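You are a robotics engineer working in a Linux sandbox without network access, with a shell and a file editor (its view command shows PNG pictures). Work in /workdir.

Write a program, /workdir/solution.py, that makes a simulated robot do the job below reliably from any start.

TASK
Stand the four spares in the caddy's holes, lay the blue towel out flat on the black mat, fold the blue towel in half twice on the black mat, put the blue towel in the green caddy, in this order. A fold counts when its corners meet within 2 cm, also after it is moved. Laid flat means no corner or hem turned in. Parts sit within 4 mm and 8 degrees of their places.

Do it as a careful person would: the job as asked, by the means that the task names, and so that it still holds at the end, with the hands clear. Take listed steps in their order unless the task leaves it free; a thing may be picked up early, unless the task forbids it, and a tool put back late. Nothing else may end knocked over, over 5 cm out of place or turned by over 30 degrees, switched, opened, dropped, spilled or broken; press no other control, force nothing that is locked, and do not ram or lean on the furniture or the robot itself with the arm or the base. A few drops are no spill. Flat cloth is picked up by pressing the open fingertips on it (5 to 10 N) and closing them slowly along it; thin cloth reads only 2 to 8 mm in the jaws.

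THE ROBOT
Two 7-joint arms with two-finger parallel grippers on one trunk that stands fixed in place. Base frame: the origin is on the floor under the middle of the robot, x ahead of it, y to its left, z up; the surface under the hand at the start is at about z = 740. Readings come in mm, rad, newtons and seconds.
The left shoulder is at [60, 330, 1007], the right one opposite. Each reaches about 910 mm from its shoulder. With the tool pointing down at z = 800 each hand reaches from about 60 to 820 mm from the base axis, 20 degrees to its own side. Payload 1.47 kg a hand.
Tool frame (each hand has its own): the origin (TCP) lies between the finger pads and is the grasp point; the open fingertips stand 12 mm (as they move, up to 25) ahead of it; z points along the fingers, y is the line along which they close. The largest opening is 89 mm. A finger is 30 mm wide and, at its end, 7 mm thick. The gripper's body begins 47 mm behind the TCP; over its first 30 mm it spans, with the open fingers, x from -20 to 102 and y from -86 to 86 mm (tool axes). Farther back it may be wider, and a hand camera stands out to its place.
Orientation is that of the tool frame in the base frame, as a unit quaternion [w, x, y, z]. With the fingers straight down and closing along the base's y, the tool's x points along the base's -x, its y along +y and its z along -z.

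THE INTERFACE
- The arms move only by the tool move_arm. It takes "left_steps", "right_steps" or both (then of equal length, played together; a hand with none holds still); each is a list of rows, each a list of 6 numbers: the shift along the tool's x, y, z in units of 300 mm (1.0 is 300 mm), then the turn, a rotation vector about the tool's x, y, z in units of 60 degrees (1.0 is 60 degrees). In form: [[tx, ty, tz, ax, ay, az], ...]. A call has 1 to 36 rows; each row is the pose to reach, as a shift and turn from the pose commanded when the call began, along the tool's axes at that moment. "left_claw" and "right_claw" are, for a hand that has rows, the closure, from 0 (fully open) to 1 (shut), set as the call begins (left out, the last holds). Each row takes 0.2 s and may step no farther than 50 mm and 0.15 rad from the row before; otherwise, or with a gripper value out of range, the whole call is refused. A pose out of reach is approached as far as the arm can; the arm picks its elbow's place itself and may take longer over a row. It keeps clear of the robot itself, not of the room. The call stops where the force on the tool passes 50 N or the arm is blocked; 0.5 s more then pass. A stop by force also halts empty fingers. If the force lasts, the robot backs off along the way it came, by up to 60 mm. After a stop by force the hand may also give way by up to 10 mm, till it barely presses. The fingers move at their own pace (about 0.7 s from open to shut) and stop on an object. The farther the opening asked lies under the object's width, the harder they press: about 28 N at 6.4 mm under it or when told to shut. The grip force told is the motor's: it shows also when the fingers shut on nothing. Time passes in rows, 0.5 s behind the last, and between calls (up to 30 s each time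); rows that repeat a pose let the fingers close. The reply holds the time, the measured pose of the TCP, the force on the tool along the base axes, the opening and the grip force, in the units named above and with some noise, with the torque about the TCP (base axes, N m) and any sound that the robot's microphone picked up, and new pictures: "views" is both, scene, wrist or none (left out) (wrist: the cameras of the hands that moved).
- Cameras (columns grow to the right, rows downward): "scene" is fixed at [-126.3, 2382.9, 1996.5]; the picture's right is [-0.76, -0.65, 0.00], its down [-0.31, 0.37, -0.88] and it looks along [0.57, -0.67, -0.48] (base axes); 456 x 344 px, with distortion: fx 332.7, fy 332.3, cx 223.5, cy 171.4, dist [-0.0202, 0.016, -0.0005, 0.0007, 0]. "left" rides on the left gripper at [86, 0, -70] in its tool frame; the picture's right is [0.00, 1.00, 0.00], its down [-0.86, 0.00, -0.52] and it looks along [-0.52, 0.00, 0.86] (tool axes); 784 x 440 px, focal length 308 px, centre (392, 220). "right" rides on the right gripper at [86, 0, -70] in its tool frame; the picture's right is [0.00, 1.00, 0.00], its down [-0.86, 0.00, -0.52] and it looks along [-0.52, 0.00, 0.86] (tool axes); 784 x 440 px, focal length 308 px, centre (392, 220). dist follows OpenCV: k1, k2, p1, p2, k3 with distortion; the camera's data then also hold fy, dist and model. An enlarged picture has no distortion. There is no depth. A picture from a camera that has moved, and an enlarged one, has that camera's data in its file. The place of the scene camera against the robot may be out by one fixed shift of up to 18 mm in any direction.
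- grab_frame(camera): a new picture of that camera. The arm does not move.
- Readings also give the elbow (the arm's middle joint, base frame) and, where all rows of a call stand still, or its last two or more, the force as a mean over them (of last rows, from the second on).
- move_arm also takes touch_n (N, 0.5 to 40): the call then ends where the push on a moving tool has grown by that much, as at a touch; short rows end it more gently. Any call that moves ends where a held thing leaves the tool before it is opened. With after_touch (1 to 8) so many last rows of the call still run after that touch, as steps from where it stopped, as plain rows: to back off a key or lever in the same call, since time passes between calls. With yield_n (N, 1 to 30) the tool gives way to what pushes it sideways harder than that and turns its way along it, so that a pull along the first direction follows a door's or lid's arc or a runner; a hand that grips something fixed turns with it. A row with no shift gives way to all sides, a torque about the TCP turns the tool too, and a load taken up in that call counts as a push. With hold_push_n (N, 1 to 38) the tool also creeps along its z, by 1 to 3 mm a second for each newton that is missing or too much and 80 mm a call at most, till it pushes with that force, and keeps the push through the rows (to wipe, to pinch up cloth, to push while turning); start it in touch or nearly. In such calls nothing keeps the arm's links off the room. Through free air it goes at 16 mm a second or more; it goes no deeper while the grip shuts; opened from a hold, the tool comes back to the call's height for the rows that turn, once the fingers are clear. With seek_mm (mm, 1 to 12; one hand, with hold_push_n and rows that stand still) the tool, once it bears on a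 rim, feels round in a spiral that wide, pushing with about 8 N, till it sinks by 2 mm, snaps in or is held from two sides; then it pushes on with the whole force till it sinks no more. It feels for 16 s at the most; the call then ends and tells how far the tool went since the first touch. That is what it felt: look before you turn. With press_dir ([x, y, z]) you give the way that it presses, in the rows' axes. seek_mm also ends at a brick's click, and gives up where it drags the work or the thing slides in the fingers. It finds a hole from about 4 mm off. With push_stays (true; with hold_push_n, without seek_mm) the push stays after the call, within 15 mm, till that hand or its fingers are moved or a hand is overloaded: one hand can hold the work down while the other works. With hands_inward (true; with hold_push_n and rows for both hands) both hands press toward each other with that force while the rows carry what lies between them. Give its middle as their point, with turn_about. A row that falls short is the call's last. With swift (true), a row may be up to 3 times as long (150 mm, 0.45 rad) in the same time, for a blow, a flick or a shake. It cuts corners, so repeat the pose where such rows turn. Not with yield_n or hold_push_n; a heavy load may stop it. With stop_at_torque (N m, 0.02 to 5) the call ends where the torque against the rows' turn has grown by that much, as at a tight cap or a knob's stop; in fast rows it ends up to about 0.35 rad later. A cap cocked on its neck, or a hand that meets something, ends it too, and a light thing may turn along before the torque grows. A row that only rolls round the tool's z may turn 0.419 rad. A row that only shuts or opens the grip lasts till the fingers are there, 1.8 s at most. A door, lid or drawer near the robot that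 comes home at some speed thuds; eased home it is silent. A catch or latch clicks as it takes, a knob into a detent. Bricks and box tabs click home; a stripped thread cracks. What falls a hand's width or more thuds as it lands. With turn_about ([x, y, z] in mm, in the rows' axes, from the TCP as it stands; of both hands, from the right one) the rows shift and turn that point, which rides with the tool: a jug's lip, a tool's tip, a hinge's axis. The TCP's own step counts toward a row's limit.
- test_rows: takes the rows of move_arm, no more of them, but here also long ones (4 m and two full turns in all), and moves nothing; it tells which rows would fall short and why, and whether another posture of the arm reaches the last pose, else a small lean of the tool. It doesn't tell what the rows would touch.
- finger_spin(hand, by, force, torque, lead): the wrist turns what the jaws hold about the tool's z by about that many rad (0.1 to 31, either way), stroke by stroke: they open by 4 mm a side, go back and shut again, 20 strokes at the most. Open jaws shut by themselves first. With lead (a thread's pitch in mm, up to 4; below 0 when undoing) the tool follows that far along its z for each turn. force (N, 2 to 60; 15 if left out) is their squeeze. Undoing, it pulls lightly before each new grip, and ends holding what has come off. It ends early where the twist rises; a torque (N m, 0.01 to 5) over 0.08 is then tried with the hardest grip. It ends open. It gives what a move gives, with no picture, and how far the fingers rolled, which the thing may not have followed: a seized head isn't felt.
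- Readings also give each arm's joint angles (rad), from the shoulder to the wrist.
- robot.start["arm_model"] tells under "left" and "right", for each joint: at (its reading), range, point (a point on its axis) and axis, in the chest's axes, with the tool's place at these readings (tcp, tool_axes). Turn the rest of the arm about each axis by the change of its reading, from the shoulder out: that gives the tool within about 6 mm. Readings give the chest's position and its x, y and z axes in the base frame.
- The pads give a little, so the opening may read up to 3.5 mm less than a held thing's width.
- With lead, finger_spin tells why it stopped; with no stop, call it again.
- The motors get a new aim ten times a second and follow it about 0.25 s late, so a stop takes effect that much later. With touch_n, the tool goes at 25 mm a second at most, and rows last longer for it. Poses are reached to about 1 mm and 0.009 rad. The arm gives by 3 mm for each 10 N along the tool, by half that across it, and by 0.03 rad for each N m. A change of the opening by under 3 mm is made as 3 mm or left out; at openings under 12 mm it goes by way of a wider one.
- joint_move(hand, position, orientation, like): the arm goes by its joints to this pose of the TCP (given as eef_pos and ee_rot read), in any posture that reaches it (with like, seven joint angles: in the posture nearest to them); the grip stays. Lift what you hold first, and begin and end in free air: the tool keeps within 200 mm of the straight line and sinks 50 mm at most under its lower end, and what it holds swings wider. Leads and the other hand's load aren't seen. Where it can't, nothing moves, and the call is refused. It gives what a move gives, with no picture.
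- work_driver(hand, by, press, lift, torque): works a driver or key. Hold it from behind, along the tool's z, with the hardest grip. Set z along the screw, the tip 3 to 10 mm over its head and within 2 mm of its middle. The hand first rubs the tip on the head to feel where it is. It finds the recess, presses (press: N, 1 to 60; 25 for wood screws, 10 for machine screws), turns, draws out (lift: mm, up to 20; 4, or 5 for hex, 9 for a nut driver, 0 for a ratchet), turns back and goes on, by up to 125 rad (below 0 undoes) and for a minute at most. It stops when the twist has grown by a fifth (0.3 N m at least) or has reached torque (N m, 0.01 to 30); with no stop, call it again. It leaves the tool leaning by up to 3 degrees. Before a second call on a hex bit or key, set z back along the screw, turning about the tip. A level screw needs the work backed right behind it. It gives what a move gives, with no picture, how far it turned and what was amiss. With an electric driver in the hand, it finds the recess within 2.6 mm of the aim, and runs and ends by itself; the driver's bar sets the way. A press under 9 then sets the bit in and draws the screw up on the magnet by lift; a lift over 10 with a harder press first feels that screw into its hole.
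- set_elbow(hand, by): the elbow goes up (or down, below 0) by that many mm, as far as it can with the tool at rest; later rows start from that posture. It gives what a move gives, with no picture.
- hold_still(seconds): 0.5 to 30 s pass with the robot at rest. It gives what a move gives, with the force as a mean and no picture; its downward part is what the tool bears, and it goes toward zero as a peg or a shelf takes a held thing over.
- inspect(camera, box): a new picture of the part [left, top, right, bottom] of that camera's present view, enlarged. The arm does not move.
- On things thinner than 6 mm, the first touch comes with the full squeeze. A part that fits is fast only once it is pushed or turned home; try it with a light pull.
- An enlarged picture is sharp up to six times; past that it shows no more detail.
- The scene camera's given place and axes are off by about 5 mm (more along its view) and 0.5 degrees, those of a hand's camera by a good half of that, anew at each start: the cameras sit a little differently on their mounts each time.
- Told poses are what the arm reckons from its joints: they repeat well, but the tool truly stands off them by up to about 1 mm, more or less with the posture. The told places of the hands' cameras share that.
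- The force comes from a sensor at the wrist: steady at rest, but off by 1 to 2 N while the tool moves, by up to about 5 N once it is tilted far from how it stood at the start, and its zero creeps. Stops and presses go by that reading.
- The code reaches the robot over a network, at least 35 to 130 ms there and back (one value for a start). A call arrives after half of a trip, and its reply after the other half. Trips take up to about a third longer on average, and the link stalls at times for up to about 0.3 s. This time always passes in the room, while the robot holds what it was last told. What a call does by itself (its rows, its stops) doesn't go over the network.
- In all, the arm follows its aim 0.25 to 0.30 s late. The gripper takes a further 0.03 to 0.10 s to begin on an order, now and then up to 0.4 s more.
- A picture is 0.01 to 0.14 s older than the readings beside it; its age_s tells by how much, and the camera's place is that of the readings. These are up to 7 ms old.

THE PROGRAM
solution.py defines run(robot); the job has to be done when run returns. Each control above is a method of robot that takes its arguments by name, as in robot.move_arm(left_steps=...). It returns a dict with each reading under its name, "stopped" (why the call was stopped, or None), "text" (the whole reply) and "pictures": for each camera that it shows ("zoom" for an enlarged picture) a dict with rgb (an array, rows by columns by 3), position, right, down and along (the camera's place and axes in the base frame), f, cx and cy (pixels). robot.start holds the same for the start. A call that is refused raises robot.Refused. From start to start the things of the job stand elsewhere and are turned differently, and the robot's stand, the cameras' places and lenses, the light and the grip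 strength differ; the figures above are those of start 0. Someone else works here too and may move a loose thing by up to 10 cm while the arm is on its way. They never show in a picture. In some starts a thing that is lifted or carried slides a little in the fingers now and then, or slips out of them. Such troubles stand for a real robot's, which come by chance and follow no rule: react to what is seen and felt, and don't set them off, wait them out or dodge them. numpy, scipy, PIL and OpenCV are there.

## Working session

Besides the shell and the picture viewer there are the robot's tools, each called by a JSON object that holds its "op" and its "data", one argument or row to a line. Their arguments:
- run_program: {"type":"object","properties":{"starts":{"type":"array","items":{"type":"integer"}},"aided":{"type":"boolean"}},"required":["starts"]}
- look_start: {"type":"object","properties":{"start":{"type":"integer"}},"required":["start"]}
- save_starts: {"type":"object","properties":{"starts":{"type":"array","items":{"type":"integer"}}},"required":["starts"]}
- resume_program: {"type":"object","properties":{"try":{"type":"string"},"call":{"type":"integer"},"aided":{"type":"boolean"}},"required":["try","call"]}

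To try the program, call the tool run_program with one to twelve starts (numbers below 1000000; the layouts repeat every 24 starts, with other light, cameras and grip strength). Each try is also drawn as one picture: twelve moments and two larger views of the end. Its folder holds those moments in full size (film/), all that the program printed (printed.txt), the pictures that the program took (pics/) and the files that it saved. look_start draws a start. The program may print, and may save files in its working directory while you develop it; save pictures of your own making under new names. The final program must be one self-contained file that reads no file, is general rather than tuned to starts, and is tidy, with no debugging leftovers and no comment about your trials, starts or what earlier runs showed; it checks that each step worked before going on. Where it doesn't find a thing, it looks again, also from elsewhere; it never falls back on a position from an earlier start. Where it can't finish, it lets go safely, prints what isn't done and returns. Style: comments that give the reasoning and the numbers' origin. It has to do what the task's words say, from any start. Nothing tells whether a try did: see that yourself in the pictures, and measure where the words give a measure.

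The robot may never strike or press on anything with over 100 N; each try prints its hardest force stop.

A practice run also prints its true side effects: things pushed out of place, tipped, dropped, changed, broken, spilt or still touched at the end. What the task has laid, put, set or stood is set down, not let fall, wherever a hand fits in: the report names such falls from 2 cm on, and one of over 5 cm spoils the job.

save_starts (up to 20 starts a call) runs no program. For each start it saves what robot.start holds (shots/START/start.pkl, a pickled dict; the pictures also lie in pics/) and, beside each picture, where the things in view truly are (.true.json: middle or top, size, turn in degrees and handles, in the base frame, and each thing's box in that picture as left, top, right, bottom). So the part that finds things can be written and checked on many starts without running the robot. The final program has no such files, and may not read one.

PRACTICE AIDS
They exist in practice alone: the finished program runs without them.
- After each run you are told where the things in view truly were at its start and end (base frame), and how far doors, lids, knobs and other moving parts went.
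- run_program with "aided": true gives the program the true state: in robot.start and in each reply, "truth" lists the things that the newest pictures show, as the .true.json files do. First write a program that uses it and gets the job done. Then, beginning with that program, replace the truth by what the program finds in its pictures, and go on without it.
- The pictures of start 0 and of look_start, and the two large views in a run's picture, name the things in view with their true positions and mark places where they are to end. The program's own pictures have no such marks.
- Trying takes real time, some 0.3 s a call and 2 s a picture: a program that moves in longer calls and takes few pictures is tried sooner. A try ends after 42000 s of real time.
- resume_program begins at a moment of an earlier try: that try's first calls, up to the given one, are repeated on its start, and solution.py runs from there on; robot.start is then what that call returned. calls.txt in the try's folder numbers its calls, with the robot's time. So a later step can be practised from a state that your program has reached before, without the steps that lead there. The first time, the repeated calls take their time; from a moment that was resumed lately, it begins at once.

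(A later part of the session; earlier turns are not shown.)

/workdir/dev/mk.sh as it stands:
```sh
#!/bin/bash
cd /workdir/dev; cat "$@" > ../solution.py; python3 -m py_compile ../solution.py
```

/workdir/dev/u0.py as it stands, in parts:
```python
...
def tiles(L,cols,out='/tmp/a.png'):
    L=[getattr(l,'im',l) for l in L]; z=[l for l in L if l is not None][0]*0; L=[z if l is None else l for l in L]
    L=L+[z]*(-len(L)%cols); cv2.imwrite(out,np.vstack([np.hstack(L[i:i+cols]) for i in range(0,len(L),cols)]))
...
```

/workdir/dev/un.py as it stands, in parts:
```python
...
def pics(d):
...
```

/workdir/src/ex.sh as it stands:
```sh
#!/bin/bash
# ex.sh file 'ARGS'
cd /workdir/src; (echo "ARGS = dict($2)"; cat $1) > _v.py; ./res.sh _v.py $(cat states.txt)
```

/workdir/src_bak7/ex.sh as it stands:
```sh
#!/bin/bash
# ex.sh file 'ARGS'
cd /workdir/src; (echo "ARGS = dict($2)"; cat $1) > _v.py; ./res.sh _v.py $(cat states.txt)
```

```bash
cd /workdir && cat dev/u0.py dev/u4.py dev/tt.py ex.sh src/x11.py; cat states.txt
```

```text
from un import *
import sys,pickle,functools
src=''.join(l for f in ('a_base','b_find','c_spares','d_1see','d_2handle','d_3spread','d_4fold') for l in open('/workdir/src/%s.py'%f) if not l.rstrip().endswith('#DBG')); exec(src)
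def pic(path):
    c=json.load(open(path[:-4]+'.json')); c['rgb']=cv2.imread(path)[:,:,::-1]; return c
@functools.lru_cache(None)
def setup(d):
    f='/tmp/setup_%s.pkl'%os.path.basename(d)
    if os.path.exists(f): return pickle.load(open(f,'rb'))
    r=Rig.__new__(Rig); r.shift={h:np.zeros(3) for h in HANDS}; g={}
    mat=Box(np.array([690,-85,MAT]),0,370,390)
    for h in HANDS:
        v=View(pic(sorted(glob.glob(d+'/pics/00[1-9]_%s.png'%h))[0])); r.calibrate(h,[View(pic(d+'/pics/000_%s.png'%h)),v]); g[h]=white_balance(v,mat)
    pickle.dump((r.shift,g),open(f,'wb')); return r.shift,g
def load(p):
    s,g=setup(p[3].split('/pics')[0]); return View(pic(p[3]),s['right'],g['right'])
def frame_of(a,b,layers):
    e,f=np.array(a[4]['position']),np.array(b[4]['position']); w=-np.array(a[4]['right']); h=heading_of(w)-90
    return Box(at_height(e-85*toward(h),MAT+2*layers),h-45,0,0)
class Crop:
    def __init__(s,v,centre,half,px,z=748,gain=1):
        s.v,s.c,s.half,s.px,s.z=v,np.array(centre[:2]),half,px,z
        g=np.linspace(half,-half,px); P=np.stack([centre[0]+g[:,None]+0*g,centre[1]+g[None]+0*g[:,None],np.full((px,px),z)],-1)
        u=np.float32(v.pixels(P))-.5; s.im=cv2.remap(np.uint8(v.rgb.clip(0,255))[:,:,::-1].copy(),u[...,0],u[...,1],cv2.INTER_CUBIC)
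        if gain!=1:
            m=s.im[...,0].astype(int)>s.im[...,2]*1.3; med=np.median(s.im[m],0) if m.any() else 0
            s.im=np.uint8(((s.im-med)*gain+[190,130,80]).clip(0,255))
    def q(s,p):
        p=s.v.on_level(s.v.pixels(p),s.z); return tuple(int(k) for k in ((s.half-(p[:2]-s.c))*s.px/2/s.half)[::-1])
    def mark(s,p,col=(0,255,255),r=3): cv2.circle(s.im,s.q(p),r,col,1); return s
    def label(s,t,row=0): cv2.putText(s.im,t,(3,12+13*row),0,0.42,(0,255,255),1); return s
def tiles(L,cols,out='/tmp/a.png'):
    L=[getattr(l,'im',l) for l in L]; z=[l for l in L if l is not None][0]*0; L=[z if l is None else l for l in L]
    L=L+[z]*(-len(L)%cols); cv2.imwrite(out,np.vstack([np.hstack(L[i:i+cols]) for i in range(0,len(L),cols)]))
def folds(pat):
    for d in sorted(glob.glob('/workdir/runs/%s*'%pat)):
        try: A=attempts(d)
        except ValueError: continue
        for a in A: yield d,a,''.join(p[1] for p in a)
from u0 import *
S={}
for d in sorted(glob.glob('/workdir/runs/%s*'%sys.argv[1])):
    s,g=setup(d); S[os.path.basename(d)]=dict(shift={h:v.tolist() for h,v in s.items()},gains={h:[float(x) for x in v] for h,v in g.items()},mat=([690,-85,743.],0.,370.,390.))
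open('/workdir/src/setups_%s.txt'%sys.argv[1],'w').write(repr(S)); print(list(S.items())[-2])
import glob,cv2,numpy as np,sys
d=sorted(glob.glob('../runs/%s*'%(sys.argv[1] if len(sys.argv)>1 else '')))[-1]
L=[cv2.resize(cv2.imread(p),(300,300)) for p in sorted(glob.glob(d+'/top*.png'))]; cols=int(sys.argv[2]) if len(sys.argv)>2 else 4
L=[np.uint8(255*(l/255.)**0.7) for l in L]
L=L+[L[0]*0]*(-len(L)%cols); cv2.imwrite('/tmp/a.png',np.vstack([np.hstack(L[i:i+cols]) for i in range(0,len(L),cols)]))
def xscrape(rig, edge, inward, bite, steps, push=10, look=None, tilt0=8, gap=8, lean=0):
    """steps: (opening, tilt, pin shift inward)"""
    def tilted(tilt):
        return turn(np.cross(inward, UP), tilt) @ tool(heading_of(inward) - 90)
    def to_pin(axes, opening):
        return axes @ [0, -opening / 2, finger_length(opening)]
    def tell(tag):
        o = max(rig.opening('right'), 0); p, R = rig.pose('right'); a = p + to_pin(R, o); b = a + o * R[:, 1]
        F, T = (np.array([rig.reply['right_ft_force'], rig.reply['right_ft_torque']]) - free); f, t = F @ R, T @ R
        where = (1000 * t[0] + finger_length(o) * f[1]) / max(-f[2], 2) / (o / 2 + 3.5)
        say(tag, 'o', o, 'pin', (a - edge) @ inward, a[2] - MAT, 'out', (b - edge) @ inward, b[2] - MAT, 'F', F @ inward, F[2], 'w', where, rig.stopped and rig.stopped[30:60] or '', DBG['rel']())
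        if look: look(tag)
    opening = bite + gap
    pose = at_height(edge + bite * inward, CLOTH) - to_pin(tilted(tilt0), opening), tilted(tilt0)
    rig.posture('right', raised(pose, 110))
    rig.move({'right': raised(pose, 32)}, opening, rest=2)
    free = np.array([rig.reply['right_ft_force'], rig.reply['right_ft_torque']])
    if look: look('before')
    rig.move({'right': pose}, step=5, touch_n=4)
    rig.play({'right': [rig.pose('right')] * 2}, hold_push_n=push); tell('down')
    for narrower, tilt, shift in steps:
        pin = rig.position('right') + to_pin(rig.axes('right'), opening) + shift * inward
        rig.play({'right': [(pin - to_pin(tilted(tilt), narrower), tilted(tilt))] * 2}, hold_push_n=push)
        if narrower != opening: rig.play({'right': [rig.pose('right')] * 2}, narrower, hold_push_n=push); tell('shut')
        opening = narrower
    rig.move({'right': (rig.position('right') + 15 * UP, None)}, touch_n=30); tell('up')

def run(robot):
    rig, bench = resumed_any(robot)
    try:
        shape = find_towel(rig.view('right'), around((645, -80), 420), MAT + 10)
        pile = Box.around(shape.outline); side = pile.point(-pile.length / 2, ARGS.pop('left', 0)); side = side - shape.depth(side) * toward(pile.heading)
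        c0 = corners(); o = np.argsort(c0[:, 2]); rel = lambda: say('REL', (corners()[o] - c0[o]).round().astype(int).tolist(), 'gap', gap_between(corners()))
        say('side', side, (c0[o] - c0[o[0]]).round().astype(int).tolist())
        look = None; DBG['rel'] = lambda: (corners()[o] - c0[o])[[0, 3], :2].round().astype(int).tolist()
        if ARGS.pop('see', 0):
            observer(rig, side)
            def look(tag): zoom_at(rig, 'left', side + [8, 15, 8], 32, tag)
        xscrape(rig, side, toward(pile.heading), look=look, **ARGS); rel()
    except Setback as e: say('SETBACK', e)
    finally: dbg_end()cat: ex.sh: No such file or directory
cat: states.txt: No such file or directory
```

```bash
cd /workdir && cat src/ex.sh src/final.sh src/mk.sh; cat src/states.txt; cat dev/un.py; cat src/dbg.py; head -8 runs/141_start1012/printed.txt; sed -n 370,500p runs/141_start1012/calls.txt | cut -c1-150
```

```text
#!/bin/bash
# ex.sh file 'ARGS'
cd /workdir/src; (echo "ARGS = dict($2)"; cat $1) > _v.py; ./res.sh _v.py $(cat states.txt)
#!/bin/bash
# the clean build
cd /workdir/src; cat a_base.py b_find.py c_spares.py d_*.py | grep -v '#DBG$' > ../solution.py; python3 -m py_compile ../solution.py
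grep -nE 'DBG|TRUTH|\b(note|keep|state|gaps|towel|say|why)\(' ../solution.py | grep -vE '_towel\('
python3 - <<'P'
import ast,builtins,collections
src=open('/workdir/solution.py').read(); t=ast.parse(src)
loads=collections.Counter(n.id for n in ast.walk(t) if isinstance(n,ast.Name) and isinstance(n.ctx,ast.Load))+collections.Counter(n.attr for n in ast.walk(t) if isinstance(n,ast.Attribute))
glob=set()
for n in t.body:
    if isinstance(n,(ast.FunctionDef,ast.ClassDef)): glob.add(n.name)
    elif isinstance(n,(ast.Import,ast.ImportFrom)): glob|={(a.asname or a.name) for a in n.names}
    elif isinstance(n,ast.Assign): glob|={m.id for x in n.targets for m in ast.walk(x) if isinstance(m,ast.Name)}
print('unused',[g for g in glob if not loads[g]],[f.name for c in t.body if isinstance(c,ast.ClassDef) for f in c.body if isinstance(f,ast.FunctionDef) and not loads[f.name]])
for f in [n for n in t.body if isinstance(n,ast.FunctionDef)]+[f for c in t.body if isinstance(c,ast.ClassDef) for f in c.body if isinstance(f,ast.FunctionDef)]:
    st={n.id for n in ast.walk(f) if isinstance(n,ast.Name) and isinstance(n.ctx,ast.Store)}|{a.arg for a in ast.walk(f) if isinstance(a,ast.arg)}|{n.name for n in ast.walk(f) if isinstance(n,(ast.FunctionDef,ast.ExceptHandler)) and n is not f}
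    ld={n.id for n in ast.walk(f) if isinstance(n,ast.Name) and isinstance(n.ctx,ast.Load)}
    if st-ld-{'_','self',None}: print(f.name,'unused',st-ld-{'_',None})
    if ld-st-glob-set(dir(builtins)): print(f.name,'UNDEFINED',ld-st-glob-set(dir(builtins)))
L=src.split('\n'); print(len(L),'lines; long:',[(i+1,len(l)) for i,l in enumerate(L) if len(l)>130])
P
#!/bin/bash
# usage: mk.sh entry.py  (dev build)
cd /workdir/src; cat a_base.py b_find.py c_spares.py $(ls d_*.py 2>/dev/null) dbg.py $1 > ../solution.py; python3 -m py_compile ../solution.py; python3 -m pyflakes ../solution.py 2>/dev/null
132_start98:369
"""Segments unaided runs by their pictures."""
import glob,json,os,sys,numpy as np,cv2
def pics(d):
    T={int(l.split()[0]):float(l.split()[1]) for l in open(d+'/calls.txt') if l.split() and l.split()[0].isdigit()}
    out=[]
    for p in glob.glob(d+'/pics/*.png'):
        n,k=os.path.basename(p)[:-4].split('_',1); n=int(n)
        if n<1: continue
        c=json.load(open(p[:-4]+'.json')); e=np.array(c['position'])
        if 'zoom' in k: t='Z' if e[1]<-200 else ('h' if e[0]<600 else 'z')
        elif abs(e[2]-1173)<3 and abs(e[1]+60)<5: t='T'
        elif abs(e[2]-1173)<3 and abs(e[1]+200)<5: t='S'
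        elif abs(e[2]-1043)<3: t='I' if e[1]<-380 else 'C'
        else: t='.'
        out.append((n,t,T.get(n,0),p,c))
    out=sorted(out,key=lambda o:o[0]); C=[int(l.split()[0]) for l in open(d+'/calls.txt') if 'grab' in l or 'inspect' in l]
    assert len(C)==len(out),(len(C),len(out))
    return [(n,o[1],T[n],*o[3:]) for n,o in zip(C,out)]
def attempts(d):
    P=pics(d); A=[]; cur=[]
    P=P[[p[1] for p in P].index('T'):]
    for p in P:
        if p[1]=='T' and cur and cur[-1][1]!='T': A.append(cur); cur=[]
        cur.append(p)
    return A+[cur]
if __name__=='__main__':
    for d in sorted(glob.glob('../runs/%s*'%sys.argv[1])):
        print(d[-4:])
        for a in attempts(d):
            s=''.join(p[1] for p in a); nT=s.count('T')
            print('  #%4d t=%4d T*%-2d flat@%4d(%4d) %s  end t=%d'%(a[0][0],a[0][2],nT,a[nT-1][0],a[nT-1][2],s[nT:].replace('zz','z').replace('hh','h').replace('ZZ','Z'),a[-1][2]))


# ---- development hooks
import time, pickle
np.set_printoptions(precision=1, suppress=True, linewidth=200)
TRUTH = {}; DBG = dict(rounds=20, n=0, calls=0, elbow=0, t0=time.time(), verbose=False, rig=None, log=[])
def dbg_truth(reply, count=0):
    DBG['calls'] += count
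    for t in reply.get('truth', None) or []:
        TRUTH[t['name'] + ('T' if 'top' in t else '')] = t
def dbg_call(rig, control):
    DBG['rig'] = rig; DBG['calls'] += 1; dbg_truth(rig.reply)
    e = rig.reply['right_elbow'][1]
    if rig.stopped and 'as was asked' not in rig.stopped and 'touch' not in rig.stopped and 'push' not in rig.stopped: note('STOP', rig.stopped[:150], rig.position('right'), rig.position('left'))
    if e < -385 and e < DBG['elbow'] - 3: DBG['elbow'] = e; note('ELBOW', e, rig.position('right'))
    if DBG['verbose']: note(control, *[(rig.position(h), rig.opening(h), np.round(rig.reply[h + '_joint angles'], 1).tolist()) for h in HANDS], str(rig.stopped)[:60])
def say(*a):
    print('%.0f' % (DBG['rig'].reply['clock'] if DBG['rig'] else 0), *[round(float(x), 1) if isinstance(x, (float, np.floating)) else x for x in a])
def note(*a):
    with open('notes.txt', 'a') as f: print('%.0f #%d' % (DBG['rig'].reply['clock'] if DBG['rig'] else 0, DBG['calls']), *[round(float(x), 1) if isinstance(x, (float, np.floating)) else x for x in a], file=f)
def corners():
    t = TRUTH.get('blue towel'); return t and np.array(t['own_corners'])
def towel(tag=''):
    c = corners()
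    if c is not None: note('TOWEL', tag, c.astype(int).tolist(), int(TRUTH['blue towel']['top_z']))
def keep(view, name='', marks=(), lines=(), true=True):
    o = np.ascontiguousarray(view.rgb.clip(0, 255).astype(np.uint8)[:, :, ::-1])
    for p in marks: cv2.circle(o, tuple(map(int, view.pixels(p))), 4, (0, 255, 255), 1)
    for l in lines: cv2.polylines(o, [view.pixels(l).astype(np.int32)], True, (0, 255, 0), 1)
    if true and corners() is not None:
        for i, p in enumerate(corners()):
            q = tuple(map(int, np.clip(view.pixels(p), -99, 999))); cv2.circle(o, q, 2, (0, 0, 255), 1); cv2.putText(o, str(i), (q[0] + 4, q[1]), 0, 0.45, (0, 0, 255))
    DBG['n'] += 1; cv2.putText(o, '%d %s t=%.0f' % (DBG['n'], name, DBG['rig'].reply['clock'] if DBG['rig'] else 0), (10, 22), 0, 0.7, (0, 255, 0), 2)
    cv2.imwrite('top%03d.png' % DBG['n'], o)
    DBG['log'].append((name, view.eye, view.axes, view.rgb.clip(0, 255).astype(np.uint8), dict(TRUTH), (view.focal, view.middle)))
def scene(name='', at=(590, -20, 950.), size=330):
    robot = DBG['rig'].robot
    if 'sview' not in DBG:
        p = robot.start.get('pictures', {}).get('scene')
        if p is None: p = robot.grab_frame(camera='scene')['pictures']['scene']; DBG['calls'] += 1
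        DBG['sview'] = View(p)
    v = DBG['sview']; u = v.pixels(at); k = v.focal * size / distance(at, v.eye)
    r = robot.inspect(camera='scene', box=[int(u[0] - k * 1.3), int(u[1] - k), int(min(456, u[0] + k * 1.3)), int(u[1] + k)]); dbg_truth(r, 1); keep(View(r['pictures']['zoom']), name); towel(name)
def dbg_end():
    pickle.dump(DBG['log'], open('log.pkl', 'wb')); say('real', time.time() - DBG['t0'])
ARM={'left': {'at': [0.47717, -0.08604, 0.0384, 2.06123, 0.00349, 1.16658, -2.62759], 'range': [[-3.05433, 3.05433], [-2.02458, 2.05949], [-3.05433, 3.05433], [-0.05236, 3.15905], [-3.05433, 3.05433], [-1.65806, 3.10669], [-3.05433, 3.05433]], 'point': [[60.0, 330.0, 0.0], [60.0, 330.0, 0.0], [37.6, 341.6, 291.9], [83.2, 315.8, 296.4], [383.8, 145.7, 232.9], [383.8, 145.7, 232.9], [449.9, 108.4, 135.8]], 'axis': [[0.0, 0.0, -1.0], [0.4592, 0.8883, 0.0], [0.0763, -0.0394, -0.9963], [0.4928, 0.8701, 0.0033], [-0.8005, 0.4519, 0.3936], [0.4916, 0.8708, 0.0], [0.0002, -0.0002, 1.0]], 'slides': [False, False, False, False, False, False, False], 'tcp': [449.9, 108.4, -14.0], 'tool_axes': [[-1.0, 0.0, 0.0002], [0.0, 1.0, 0.0002], [-0.0002, 0.0002, -1.0]]}, 'right': {'at': [-1.53135, -0.50702, 1.34809, 1.95913, 0.51103, 1.33884, 2.79846], 'range': [[-3.05433, 3.05433], [-2.02458, 2.05949], [-3.05433, 3.05433], [-0.05236, 3.15905], [-3.05433, 3.05433], [-1.65806, 3.10669], [-3.05433, 3.05433]], 'point': [[60.0, -330.0, 0.0], [60.0, -330.0, 0.0], [54.4, -187.8, 256.1], [105.9, -195.9, 261.8], [447.2, -277.6, 248.2], [447.2, -277.6, 248.2], [518.7, -302.8, 151.1]], 'axis': [[0.0, 0.0, 1.0], [0.9992, 0.0395, 0.0], [-0.0192, 0.4852, 0.8742], [0.1871, 0.8606, -0.4736], [0.9163, -0.3267, -0.2318], [0.3364, 0.9417, 0.0024], [-0.001, 0.003, -1.0]], 'slides': [False, False, False, False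, False, False, False], 'tcp': [518.5, -302.4, 1.3], 'tool_axes': [[-1.0, -0.0001, 0.001], [-0.0001, 1.0, 0.003], [-0.001, 0.003, -1.0]]}, 'chest': [0.1, -0.1, 1007.1]}
def dbg_start(robot):
    robot.start.setdefault('arm_model', ARM); robot.start.setdefault('chest position', ARM['chest']); dbg_truth(robot.start)

def resumed(robot, setup=None):
    rig = Rig(robot); DBG['rig'] = rig
    if setup:
        note('SETUP', repr(setup))
        rig.shift = {h: np.array(v) for h, v in setup['shift'].items()}; rig.gains = {h: np.array(v) for h, v in setup['gains'].items()}
        return rig, Bench(Box(np.array(setup['mat'][0]), *setup['mat'][1:]), 480.)
    rig.reply = robot.hold_still(seconds=0.5); rig.grip(HANDS, WIDE); DBG['calls'] += 3
    robot.start['pictures'] = {h: robot.grab_frame(camera=h)['pictures'][h] for h in HANDS}
    return rig, set_up(rig)
LAYOUTS={0: [450, 108, 993], 1: [438, 150, 1000], 2: [380, 98, 1082], 3: [454, 89, 1003], 4: [451, 103, 1027], 5: [446, 125, 1059], 6: [432, 165, 1026], 7: [434, 160, 1036], 8: [382, 90, 1074], 9: [366, 138, 1079], 10: [382, 84, 1070], 11: [492, 89, 1039], 12: [376, 108, 1070], 13: [372, 124, 1080], 14: [446, 123, 1058], 15: [440, 145, 1003], 16: [383, 84, 1084], 17: [445, 127, 1018], 18: [451, 103, 1027], 19: [452, 99, 1052], 20: [442, 136, 1036], 21: [448, 115, 980], 22: [384, 78, 1083], 23: [438, 149, 1040]}
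def layout(robot): return min(LAYOUTS, key=lambda k: distance(LAYOUTS[k], robot.start['left_eef_pos']))

def gap_between(P): return max(distance(p, q) for p in P for q in P)
def resumed_any(robot):
    """SETUPS: {clock: (name, setup)}"""
    name, setup = SETUPS[min(SETUPS, key=lambda c: abs(c - robot.start['clock']))]
    DBG['name'] = name; return resumed(robot, setup)

def show_grips(shape, grips):
    p = 'top%03d.png' % DBG['n']; o = cv2.imread(p); P = lambda q: tuple(map(int, shape.view.pixels(q)))
    for h, (q, R) in grips.items():
        q = at_height(q, CLOTH)
        for sg in (1, -1): cv2.line(o, P(q + sg * 24 * R[:, 1] + 15 * R[:, 0]), P(q + sg * 24 * R[:, 1] - 15 * R[:, 0]), (255, 0, 255), 2)
    cv2.imwrite(p, o)

def zoom(rig, hand, name, box=(232, 100, 552, 340)):
    r = rig.robot.inspect(camera=hand, box=list(box)); dbg_truth(r, 1); keep(View(r['pictures']['zoom'], rig.shift[hand], rig.gains[hand]), name); towel(name)
def gaps(tag):
    c = corners()
    if c is None: return
    pairs = ((0, 3), (1, 2)) if tag == 'fold1' else list(combinations(range(4), 2))
    g = max(distance(c[a], c[b]) for a, b in pairs); h = max(distance(c[a, :2], c[b, :2]) for a, b in pairs)
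    note('GAP', tag, g, h, (c - c.mean(0)).astype(int).tolist()); DBG.setdefault('gaps', []).append('%s %d/%d' % (tag, g, h))
def why(rig):
    odd = [l for l in rig.reply['text'].split(chr(10)) if not l.startswith(('clock', 'left_', 'right_', 'chest', 'left joints', 'right joints', 'truth'))]
    return [(rig.position(h), rig.joints(h).round(1).tolist()) for h in HANDS], odd

def ordered():
    """true corners NL NR FL FR (as they lay flat)"""
    c = corners()
    if 'order' not in DBG: DBG['order'] = sorted(range(4), key=lambda k: (c[k, 0] > c[:, 0].mean(), -c[k, 1]))
    return c[DBG['order']]
def state(tag):
    if corners() is None: return note('ST', tag)
    c = ordered(); note('ST', tag, 'N', (c[0] - c[1]).astype(int).tolist(), 'F', (c[2] - c[3]).astype(int).tolist(), c.astype(int).tolist())
def zoom_at(rig, hand, point, half, name):
    p, R = rig.pose(hand); l = np.radians(LOOK_DOWN)
    A = R @ np.array([[0, 1, 0], [-np.cos(l), 0, -np.sin(l)], [-np.sin(l), 0, np.cos(l)]]).T
    q = (point - p - R @ CAMERA) @ A; u = np.array([392, 220]) + 308 * q[:2] / q[2]; k = 308 * half / q[2]
    box = [int(max(0, u[0] - k)), int(max(0, u[1] - k)), int(min(784, u[0] + k)), int(min(440, u[1] + k))]
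    if box[2] - box[0] < 8 or box[3] - box[1] < 8: return
    r = rig.robot.inspect(camera=hand, box=box); dbg_truth(r, 1); v = View(r['pictures']['zoom'], rig.shift[hand], rig.gains[hand]); keep(v, name); return v
def observer(rig, point):
    R = tool(-90, 66, 0)
    p, _ = looking(at_height(point, MAT + 165) + [0, 360, 0], R); note('obs', p)
    rig.posture('left', (p + [0, 0, 100], tool(-70, 10, 0)))
    rig.move({'left': (p, R)}, WIDE, rest=1)
Trying again: a corner has turned under.
Trying again: the right hand has no cloth in it.
Trying again: the towel is not to be seen.
Trying again: the towel is not to be seen.
Trying again: the towel is not to be seen.
Trying again: the towel is not to be seen.
Trying again: the towel is not to be seen.
Trying again: the towel is not to be seen.
370 672.2 s inspect
371 673.7 s move_arm
372 673.7 s inspect
373 677.0 s move_arm
374 678.3 s move_arm
375 679.5 s move_arm
376 680.3 s joint_move
377 682.5 s joint_move
378 683.8 s move_arm
379 683.8 s grab_frame
380 686.6 s joint_move
381 689.0 s joint_move
382 690.6 s move_arm
383 692.6 s move_arm
384 694.0 s move_arm
385 695.0 s move_arm
386 696.0 s move_arm
387 701.8 s move_arm
388 702.6 s move_arm
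389 703.8 s move_arm
390 707.2 s move_arm
391 709.8 s move_arm
392 710.6 s move_arm
393 713.2 s move_arm
394 715.3 s move_arm
395 719.3 s move_arm
396 723.3 s move_arm
397 724.3 s move_arm
398 726.3 s move_arm
399 730.1 s joint_move
400 731.9 s joint_move
401 733.1 s move_arm
402 733.2 s grab_frame
403 734.8 s joint_move
404 738.5 s joint_move
405 740.1 s move_arm
406 742.1 s move_arm
407 743.1 s move_arm
408 744.2 s move_arm
409 750.0 s move_arm
410 751.3 s move_arm
411 752.4 s move_arm
412 755.3 s move_arm
413 757.9 s move_arm
414 758.7 s move_arm
415 761.3 s move_arm
416 763.1 s move_arm
417 766.5 s move_arm
418 767.7 s move_arm
419 768.9 s move_arm
420 772.0 s joint_move
421 774.1 s joint_move
422 775.3 s move_arm
423 775.3 s grab_frame
424 777.7 s joint_move
425 780.5 s joint_move
426 782.2 s move_arm
427 784.2 s move_arm
428 785.2 s move_arm
429 786.2 s move_arm
430 787.2 s move_arm
431 793.0 s move_arm
432 794.0 s move_arm
433 795.0 s move_arm
434 797.9 s move_arm
435 800.6 s move_arm
436 801.4 s move_arm
437 804.0 s move_arm
438 805.6 s move_arm
439 809.5 s move_arm
440 812.7 s move_arm
441 813.9 s move_arm
442 815.9 s move_arm
443 819.8 s joint_move
444 821.7 s joint_move
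445 823.7 s move_arm
446 823.8 s grab_frame
447 826.2 s joint_move
448 828.8 s joint_move
449 830.4 s move_arm
450 832.6 s move_arm
451 833.6 s move_arm
452 834.6 s move_arm
453 835.6 s move_arm
454 836.6 s move_arm
455 842.4 s move_arm
456 843.4 s move_arm
457 844.4 s move_arm
458 847.0 s move_arm
459 849.8 s move_arm
460 850.6 s move_arm
461 853.3 s move_arm
462 854.8 s move_arm
463 858.9 s move_arm
464 862.1 s move_arm
465 863.3 s move_arm
466 864.5 s move_arm
467 867.5 s joint_move
468 869.3 s joint_move
469 870.5 s move_arm
470 870.6 s grab_frame
471 872.2 s joint_move
472 875.9 s joint_move
473 877.5 s move_arm
474 879.6 s move_arm
475 880.6 s move_arm
476 881.6 s move_arm
477 887.4 s move_arm
478 888.4 s move_arm
479 889.4 s move_arm
480 892.0 s move_arm
481 895.6 s move_arm
482 896.4 s move_arm
483 899.0 s move_arm
484 900.5 s move_arm
485 903.4 s move_arm
486 908.0 s move_arm
487 909.2 s move_arm
488 910.4 s move_arm
489 913.6 s joint_move
490 915.6 s joint_move
491 916.9 s move_arm
492 916.9 s grab_frame
493 918.0 s joint_move
494 918.8 s move_arm
495 918.9 s grab_frame
496 920.1 s joint_move
497 920.9 s move_arm
498 920.9 s grab_frame
499 922.3 s joint_move
500 923.1 s move_arm
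```

```bash
cd /workdir/dev && cat > v1.py <<'E'
from u0 import *
d='/workdir/runs/141_start1012'
P=[p for p in pics(d) if 375<p[0]<500]
L=[]
for p in P[:8]:
    im=cv2.imread(p[3]); cv2.putText(im,str(p[0]),(10,25),0,0.8,(0,255,0),2); L.append(im)
tiles(L[:6],2)
E
python3 v1.py; sed -n 1,400p /workdir/src/a_base.py | sed -n 200,461p
```

```text
    def pixels(self, points):
        local = (np.asarray(points, float) - self.eye) @ self.axes
        return self.middle + self.focal * local[..., :2] / np.maximum(local[..., 2:], 1)

    def rays(self, pixels):
        flat = (np.asarray(pixels, float) - self.middle) / self.focal
        rays = np.concatenate([flat, np.ones_like(flat[..., :1])], -1) @ self.axes.T
        return rays / np.linalg.norm(rays, axis=-1, keepdims=True)

    def on_level(self, pixels, z):
        rays = self.rays(pixels)
        return self.eye + rays * (z - self.eye[2]) / np.minimum(rays[..., 2:], -0.01)

    def mask(self, colour):
        first, last, least = COLOURS[colour]
        return (self.hue > first) & (self.hue < last) & (self.saturation > least) & (self.value > 25)

    def inside(self, pixels, margin=2):
        return ((pixels > margin) & (pixels < np.array(self.grey.shape[::-1]) - margin)).all(-1)


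# ---------------------------------------------------------------------------------- the robot

class Arm:
    """One arm's kinematics, to foresee where its elbow will go."""

    def __init__(self, model, chest):
        self.zero = np.array(model['at'])
        self.limits = np.array(model['range']).T
        self.pivots = np.array(model['point']) + chest
        self.hinges = np.array([unit(axis) for axis in model['axis']])
        self.tcp = np.array(model['tcp']) + chest
        self.tool_axes = Rotation.from_matrix(np.array(model['tool_axes']).T).as_matrix()

    def forward(self, joints):
        """The tool's pose, and each joint's pivot and axis."""
        turns = Rotation.from_rotvec(self.hinges * (joints - self.zero)[:, None]).as_matrix()
        axes, shift, pivots, hinges = np.eye(3), np.zeros(3), [], []
        for pivot, hinge, joint in zip(self.pivots, self.hinges, turns):
            pivots.append(axes @ pivot + shift)
            hinges.append(axes @ hinge)
            axes, shift = axes @ joint, shift + axes @ (pivot - joint @ pivot)
        return axes @ self.tcp + shift, axes @ self.tool_axes, np.array(pivots), np.array(hinges)

    def reach(self, joints, pose, elbow_y=None, locked=()):
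        """The joints that give the pose with the least change, as rows do, and the elbow's y.

        With elbow_y the one joint to spare is used to bring the elbow there.
        """
        for _ in range(40):
            point, axes, pivots, hinges = self.forward(joints)
            error = np.r_[pose[0] - point, 200 * axes @ turn_between(axes, pose[1])]    # 200 mm a radian
            slopes = np.vstack([np.cross(hinges, point - pivots).T, 200 * hinges.T])
            slopes[:, list(locked)] = 0
            if elbow_y is not None:
                error = np.r_[error, 0.2 * (elbow_y - pivots[3, 1])]
                slopes = np.vstack([slopes, 0.2 * np.cross(hinges, pivots[3] - pivots)[:, 1] * (np.arange(7) < 3)])
            if np.linalg.norm(error) < 0.3:
                break
            change = slopes.T @ np.linalg.solve(slopes @ slopes.T + 100 * np.eye(len(error)), error)
            joints = np.clip(joints + change * 0.3 / max(np.abs(change).max(), 0.3), *self.limits)
        return joints, pivots[3, 1]

    def neutral(self, pose):
        """The joints that give the pose with the elbow on top and the forearm least twisted."""
        joints = np.array([0., 0., 0., 2., 0., 0.5, 0.])
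        for locked in ((2, 4), (2,)):
            joints = self.reach(joints, pose, locked=locked)[0]
        return joints

    def middle_line(self, pose):
        """Points along the arm from the elbow to the fingers."""
        pivots = self.forward(self.neutral(pose))[2]
        return np.linspace(pivots[[3, 4, 6]], [*pivots[[4, 6]], pose[0]], 8).reshape(-1, 3)

    def outmost_elbow(self, joints, path):
        outmost = np.inf
        for pose in path:
            joints, elbow_y = self.reach(joints, pose)
            outmost = min(outmost, elbow_y)
        return outmost


class Rig:
    """The robot, moved by poses in the base frame."""

    def __init__(self, robot):
        self.robot = robot
        self.reply = robot.start
        dbg_start(robot)  #DBG
        self.arms = {hand: Arm(robot.start['arm_model'][hand], np.array(robot.start['chest position'])) for hand in HANDS}
        self.shift = {hand: np.zeros(3) for hand in HANDS}
        self.gains = {hand: np.ones(3) for hand in HANDS}
        self.stopped = None

    def position(self, hand):
        return np.array(self.reply[hand + '_eef_pos'], float)

    def axes(self, hand):
        w, x, y, z = self.reply[hand + '_ee_rot']
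        return Rotation.from_quat([x, y, z, w]).as_matrix()

    def pose(self, hand):
        return self.position(hand), self.axes(hand)

    def joints(self, hand):
        return np.array(self.reply[hand + '_joint angles'])

    def reaches(self, hand, pose):
        """Whether the arm gets there with its elbow still bent and its wrist short of the stop at 3.05 rad."""
        arm = self.arms[hand]
        joints = arm.neutral(pose)
        return distance(arm.forward(joints)[0], pose[0]) < 2 and joints[3] > 0.7 and abs(joints[6]) < 2.75

    def room_between(self, poses):
        """The least distance between the arms' middle lines with the hands in these poses."""
        left, right = (self.arms[hand].middle_line(poses[hand]) for hand in HANDS)
        return np.linalg.norm(left[:, None] - right, axis=2).min()

    def time_used(self):
        """The part of the time allowed for the job that has gone by."""
        return self.reply['clock'] / PATIENCE

    def opening(self, hand):
        return self.reply[hand + '_opening']

    def call(self, control, **arguments):
        try:
            self.reply = getattr(self.robot, control)(**arguments)
        except self.robot.Refused as refusal:
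            raise Setback(f'{control} was refused: {refusal}')
        self.stopped = self.reply['stopped']
        dbg_call(self, control)  #DBG

    def view(self, hand, box=None):
        """A camera's picture, or the part of it in a box, enlarged."""
        reply = self.robot.inspect(camera=hand, box=box) if box else self.robot.grab_frame(camera=hand)
        dbg_truth(reply, 1)  #DBG
        view = View(reply['pictures']['zoom' if box else hand], self.shift[hand], self.gains[hand])
        opening = self.opening(hand)
        for side in (1, -1):                          # the pads take on the colour of what is near them
            pad = [(x, side * (opening / 2 + y), z)
                   for x in (-16, 16) for y in (-0.5, 8) for z in (-30, finger_length(opening))]
            view.blank(self.position(hand) + pad @ self.axes(hand).T)
        return view

    def play(self, paths, jaws=None, **options):
        """Plays one pose a row, 36 rows a call, until a call is stopped."""
        for first in range(0, len(next(iter(paths.values()))), 36):
            arguments = dict(options)
            for hand, path in paths.items():
                origin, axes = self.pose(hand)
                arguments[hand + '_steps'] = [
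                    np.r_[axes.T @ (point - origin) / 300, np.degrees(turn_between(axes, goal)) / 60].tolist()
                    for point, goal in path[first:first + 36]]
                opening = jaws.get(hand) if isinstance(jaws, dict) else jaws
                if opening is not None:
                    arguments[hand + '_claw'] = float(np.clip(1 - opening / WIDE, 0, 1))
            self.call('move_arm', **arguments)
            if self.stopped:
                break

    def move(self, routes, jaws=None, step=35., rest=0, **options):
        """Moves hands through (point, axes) poses together, `step` mm a row; None keeps a value.

        Without a touch guard or a push, a stop or a pose that is not reached is a setback.
        """
        routes = {hand: route if isinstance(route, list) else [route] for hand, route in routes.items()}
        paths = {hand: [self.pose(hand)] for hand in routes}
        for leg in range(max(map(len, routes.values()))):
            legs = {}
            for hand, route in routes.items():
                origin, axes = paths[hand][-1]
                point, goal = route[min(leg, len(route) - 1)]
                legs[hand] = (origin, axes, np.zeros(3) if point is None else point - origin,
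                              np.zeros(3) if goal is None else turn_between(axes, goal))
            rows = int(max(max(np.linalg.norm(shift) / step, np.linalg.norm(spin) / 0.13)
                           for _, _, shift, spin in legs.values())) + 1
            for hand, (origin, axes, shift, spin) in legs.items():
                paths[hand] += [(origin + shift * part, axes @ Rotation.from_rotvec(spin * part).as_matrix())
                                for part in np.arange(1, rows + 1) / rows]
        if 'right' in paths:
            self.keep_elbow_in(paths['right'])
        self.play({hand: path[1:] + path[-1:] * rest for hand, path in paths.items()}, jaws, **options)
        if not options:
            if self.stopped:
                raise Setback(f'a move was stopped ({self.stopped})')
            for hand, path in paths.items():
                if distance(self.position(hand), path[-1][0]) > 25:
                    note('SHORT', hand, self.position(hand), self.joints(hand).round(2).tolist(), why(self))  #DBG
                    raise Setback(f'the {hand} hand did not reach {path[-1][0].round()}')

    def keep_elbow_in(self, path):
        """Swings the right elbow inward first if the path would take it to the wall."""
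        arm, joints = self.arms['right'], self.joints('right')
        pose = arm.forward(joints)[:2]
        now = self.reply['right_elbow'][1]
        if arm.outmost_elbow(joints, path) > min(ELBOW_LIMIT, now - 3):
            return
        postures = [joints]
        for inward in range(30, 211, 30):       # in small steps, as the tool strays between postures
```

View /tmp/a.png

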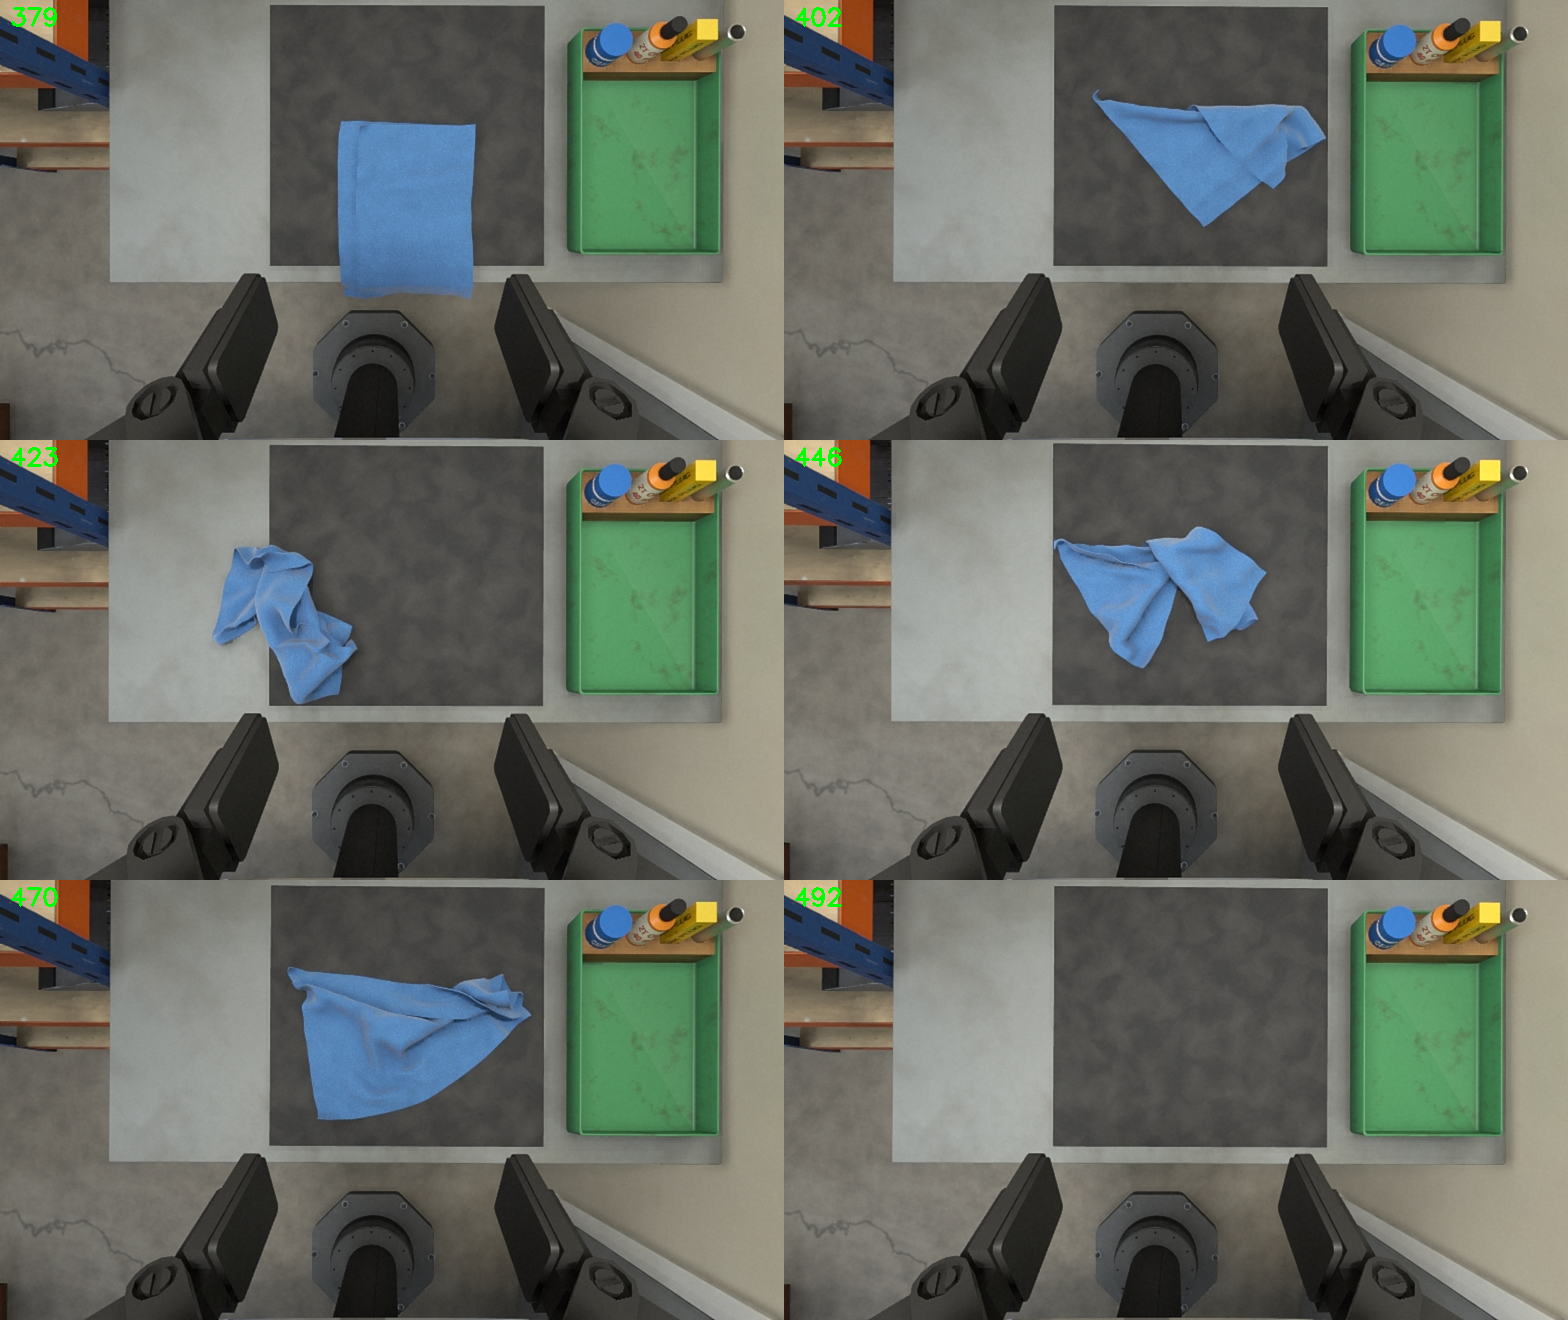

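```bash
cd /workdir/dev && ls ../runs/141_start1012 ../runs/141_start1012/film; for s in 13 14 15 16 17 18 19 20 21 22 23; do python3 un.py 141_start10$s; grep -v "no cloth" ../runs/141_start10$s/printed.txt | sed 's/Trying again: //' | tr '\n' ' '; echo; done
```

```text
../runs/141_start1012:
calls.txt
film
film.png
pics
printed.txt
solution.py

../runs/141_start1012/film:
00_0s.png
01_106s.png
02_340s.png
03_726s.png
04_1106s.png
05_1675s.png
06_2532s.png
07_3112s.png
08_3824s.png
09_4697s.png
10_6075s.png
11_7205s.png
1013
  #  94 t= 125 T*6  flat@ 190( 316) CzhzzhCCzSCCCI  end t=542
  # 346 t= 547 T*9  flat@ 513( 885) CzzhzzhCCzzz  end t=1056
  # 635 t=1082 T*11 flat@ 822(1453) CzzhzzhCCzzzSCCCI  end t=1723
  #1008 t=1729 T*5  flat@1088(1888) CzhzhCCzzzz  end t=2045
  #1194 t=2060 T*23 flat@1616(2892) CzhzzzhC  end t=2990
  #1713 t=3044 T*5  flat@1790(3200) Czhzzhzhzz  end t=3326
  #1884 t=3341 T*9  flat@2036(3633) CzhzzhCCzzzSCCCI  end t=3899
  #2210 t=3904 T*8  flat@2351(4190) CzzhzzhCC  end t=4322
  #2438 t=4325 T*35 flat@3065(5575) CzhzzhCCzzSCCCI  end t=5821
  #3231 t=5826 T*8  flat@3373(6122) CzhzzhC  end t=6212
  #3437 t=6215 T*7  flat@3542(6422) CzzhzzhzhCCzzSCCCI  end t=6695
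  #3734 t=6700 T*13 flat@3969(7167)   end t=7167
the folded towel could not be gripped. the corners lie 18 mm apart. the folded towel could not be gripped. the corners lie 25 mm apart. the side at the edge could not be gripped. the halves would not match. a move was stopped (stopped in row 1 (right hand): the held thing left the tool; the commanded pose is now the measured one). a move was stopped (stopped in row 1 (right hand): the held thing left the tool; the commanded pose is now the measured one). the folded towel could not be gripped. a layer was left behind. a move was stopped (stopped in row 1 (left hand): the held thing left the tool; the commanded pose is now the measured one). the folded towel could not be gripped. too little of the towel is over the edge. a move was stopped (stopped in row 1 (left hand): the held thing left the tool; the commanded pose is now the measured one). the folded towel could not be gripped. the far hem is not spread out. a move was stopped (stopped in row 1 (right hand): the held thing left the tool; the commanded pose is now the measured one). a move was stopped (stopped in row 1 (left hand): the held thing left the tool; the commanded pose is now the measured one). a move was stopped (stopped in row 1 (left hand): the held thing left the tool; the commanded pose is now the measured one). the towel would not lie flat. Giving up: the time is up. Not done: laying the towel flat, folding the towel twice, putting the towel in the caddy. 
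1014
  #  96 t= 142 T*7  flat@ 205( 353) CzhzzhCCzzSCCCI  end t=590
  # 365 t= 594 T*13 flat@ 622(1112) CzhzzhCCzzSCIZZ  end t=1324
the folded towel could not be gripped. The towel lies in the caddy with its corners within 16 mm. The job is done. 
1015
  # 100 t= 138 T*8  flat@ 239( 424) CzhzhCCzSCCCI  end t=642
  # 384 t= 648 T*89 flat@2047(3963) CzzhzzhCCzzzz  end t=4142
  #2171 t=4156 T*18 flat@2468(4743) CzzhzzzhCCzzSCIZ  end t=4960
the folded towel could not be gripped. a move was stopped (stopped in row 1 (right hand): the held thing left the tool; the commanded pose is now the measured one). the corners lie 31 mm apart. a move was stopped (stopped in row 1 (right hand): the held thing left the tool; the commanded pose is now the measured one). The towel lies in the caddy with its corners within 14 mm. The job is done. 
1016
  # 153 t= 210 T*18 flat@ 509( 941) CzhzzhCCzzzz  end t=1111
  # 632 t=1143 T*8  flat@ 771(1441) CzzhzzhCCzSCCIZ  end t=1671
a move was stopped (stopped in row 3 (right hand): the held thing left the tool; the commanded pose is now the measured one). a move was stopped (stopped in row 3 (right hand): the held thing left the tool; the commanded pose is now the measured one). the corners lie 23 mm apart. The towel lies in the caddy with its corners within 6 mm. The job is done. 
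1017
  #  96 t= 130 T*13 flat@ 347( 624) CzhzzhCCzSCIZ  end t=797
The towel lies in the caddy with its corners within 13 mm. The job is done. 
1018
  # 100 t= 133 T*10 flat@ 285( 494) Czhz  end t=553
  # 330 t= 562 T*5  flat@ 404( 699) Czzhzzzh  end t=818
  # 488 t= 827 T*6  flat@ 579(1014) Czzhz  end t=1087
  # 634 t=1097 T*6  flat@ 732(1293) CzhzzhCCzzzSCCCIZZI  end t=1601
  # 943 t=1635 T*6  flat@1040(1828) CzhzzhzhC  end t=1931
  #1118 t=1934 T*10 flat@1292(2284) CzzhzzhCCzzSCIZZ  end t=2502
the layers lie too far askew. the corners lie 28 mm apart. the layers lie too far askew. the corners lie 25 mm apart. too little of the towel is over the edge. The towel lies in the caddy with its corners within 10 mm. The job is done. 
1019
  # 142 t= 187 T*8  flat@ 278( 449) CzhzzhCCzSCIZ  end t=623
a move was stopped (stopped in row 3 (right hand): the held thing left the tool; the commanded pose is now the measured one). a move was stopped (stopped in row 3 (right hand): the held thing left the tool; the commanded pose is now the measured one). a move was stopped (stopped in row 3 (right hand): the held thing left the tool; the commanded pose is now the measured one). The towel lies in the caddy with its corners within 13 mm. The job is done. 
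1020
  # 172 t= 262 T*18 flat@ 515( 977) CzhzhCCzzzSCIZ  end t=1170
a move was stopped (stopped in row 3 (right hand): the held thing left the tool; the commanded pose is now the measured one). the right hand did not reach [ 570. -156.  779.]. a move was stopped (stopped in row 3 (right hand): the held thing left the tool; the commanded pose is now the measured one). a move was stopped (stopped in row 6 (left hand): the held thing left the tool; the commanded pose is now the measured one). The towel lies in the caddy with its corners within 7 mm. The job is done. 
1021
  # 109 t= 146 T*6  flat@ 207( 336) CzhzzhCCzzzSCCCI  end t=603
  # 389 t= 608 T*11 flat@ 594(1022) CzzhzhzhCCzz  end t=1179
  # 705 t=1193 T*6  flat@ 801(1384) CzhzzhCC  end t=1505
  # 884 t=1526 T*18 flat@1244(2255) CzzhzzhCCzzSCCIZZI  end t=2535
  #1435 t=2568 T*8  flat@1578(2857) CzzhzzhCCzSCIZ  end t=3050
a move was stopped (stopped in row 3 (right hand): the held thing left the tool; the commanded pose is now the measured one). the folded towel could not be gripped. the corners lie 24 mm apart. a layer was left behind. the corners lie 20 mm apart. The towel lies in the caddy with its corners within 17 mm. The job is done. 
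1022
  #  92 t= 128 T*13 flat@ 333( 615) CzhzhCCzzzSCCIZZI  end t=891
  # 513 t= 923 T*12 flat@ 724(1360) CzzhzhCCzzSCIZ  end t=1567
the corners lie 74 mm apart. a move was stopped (stopped in row 1 (right hand): the held thing left the tool; the commanded pose is now the measured one). The towel lies in the caddy with its corners within 14 mm. The job is done. 
1023
  #  96 t= 131 T*9  flat@ 247( 431) CzhzhCCzzzSCIZ  end t=623
a move was stopped (stopped in row 1 (right hand): the held thing left the tool; the commanded pose is now the measured one). The towel lies in the caddy with its corners within 11 mm. The job is done. 
```

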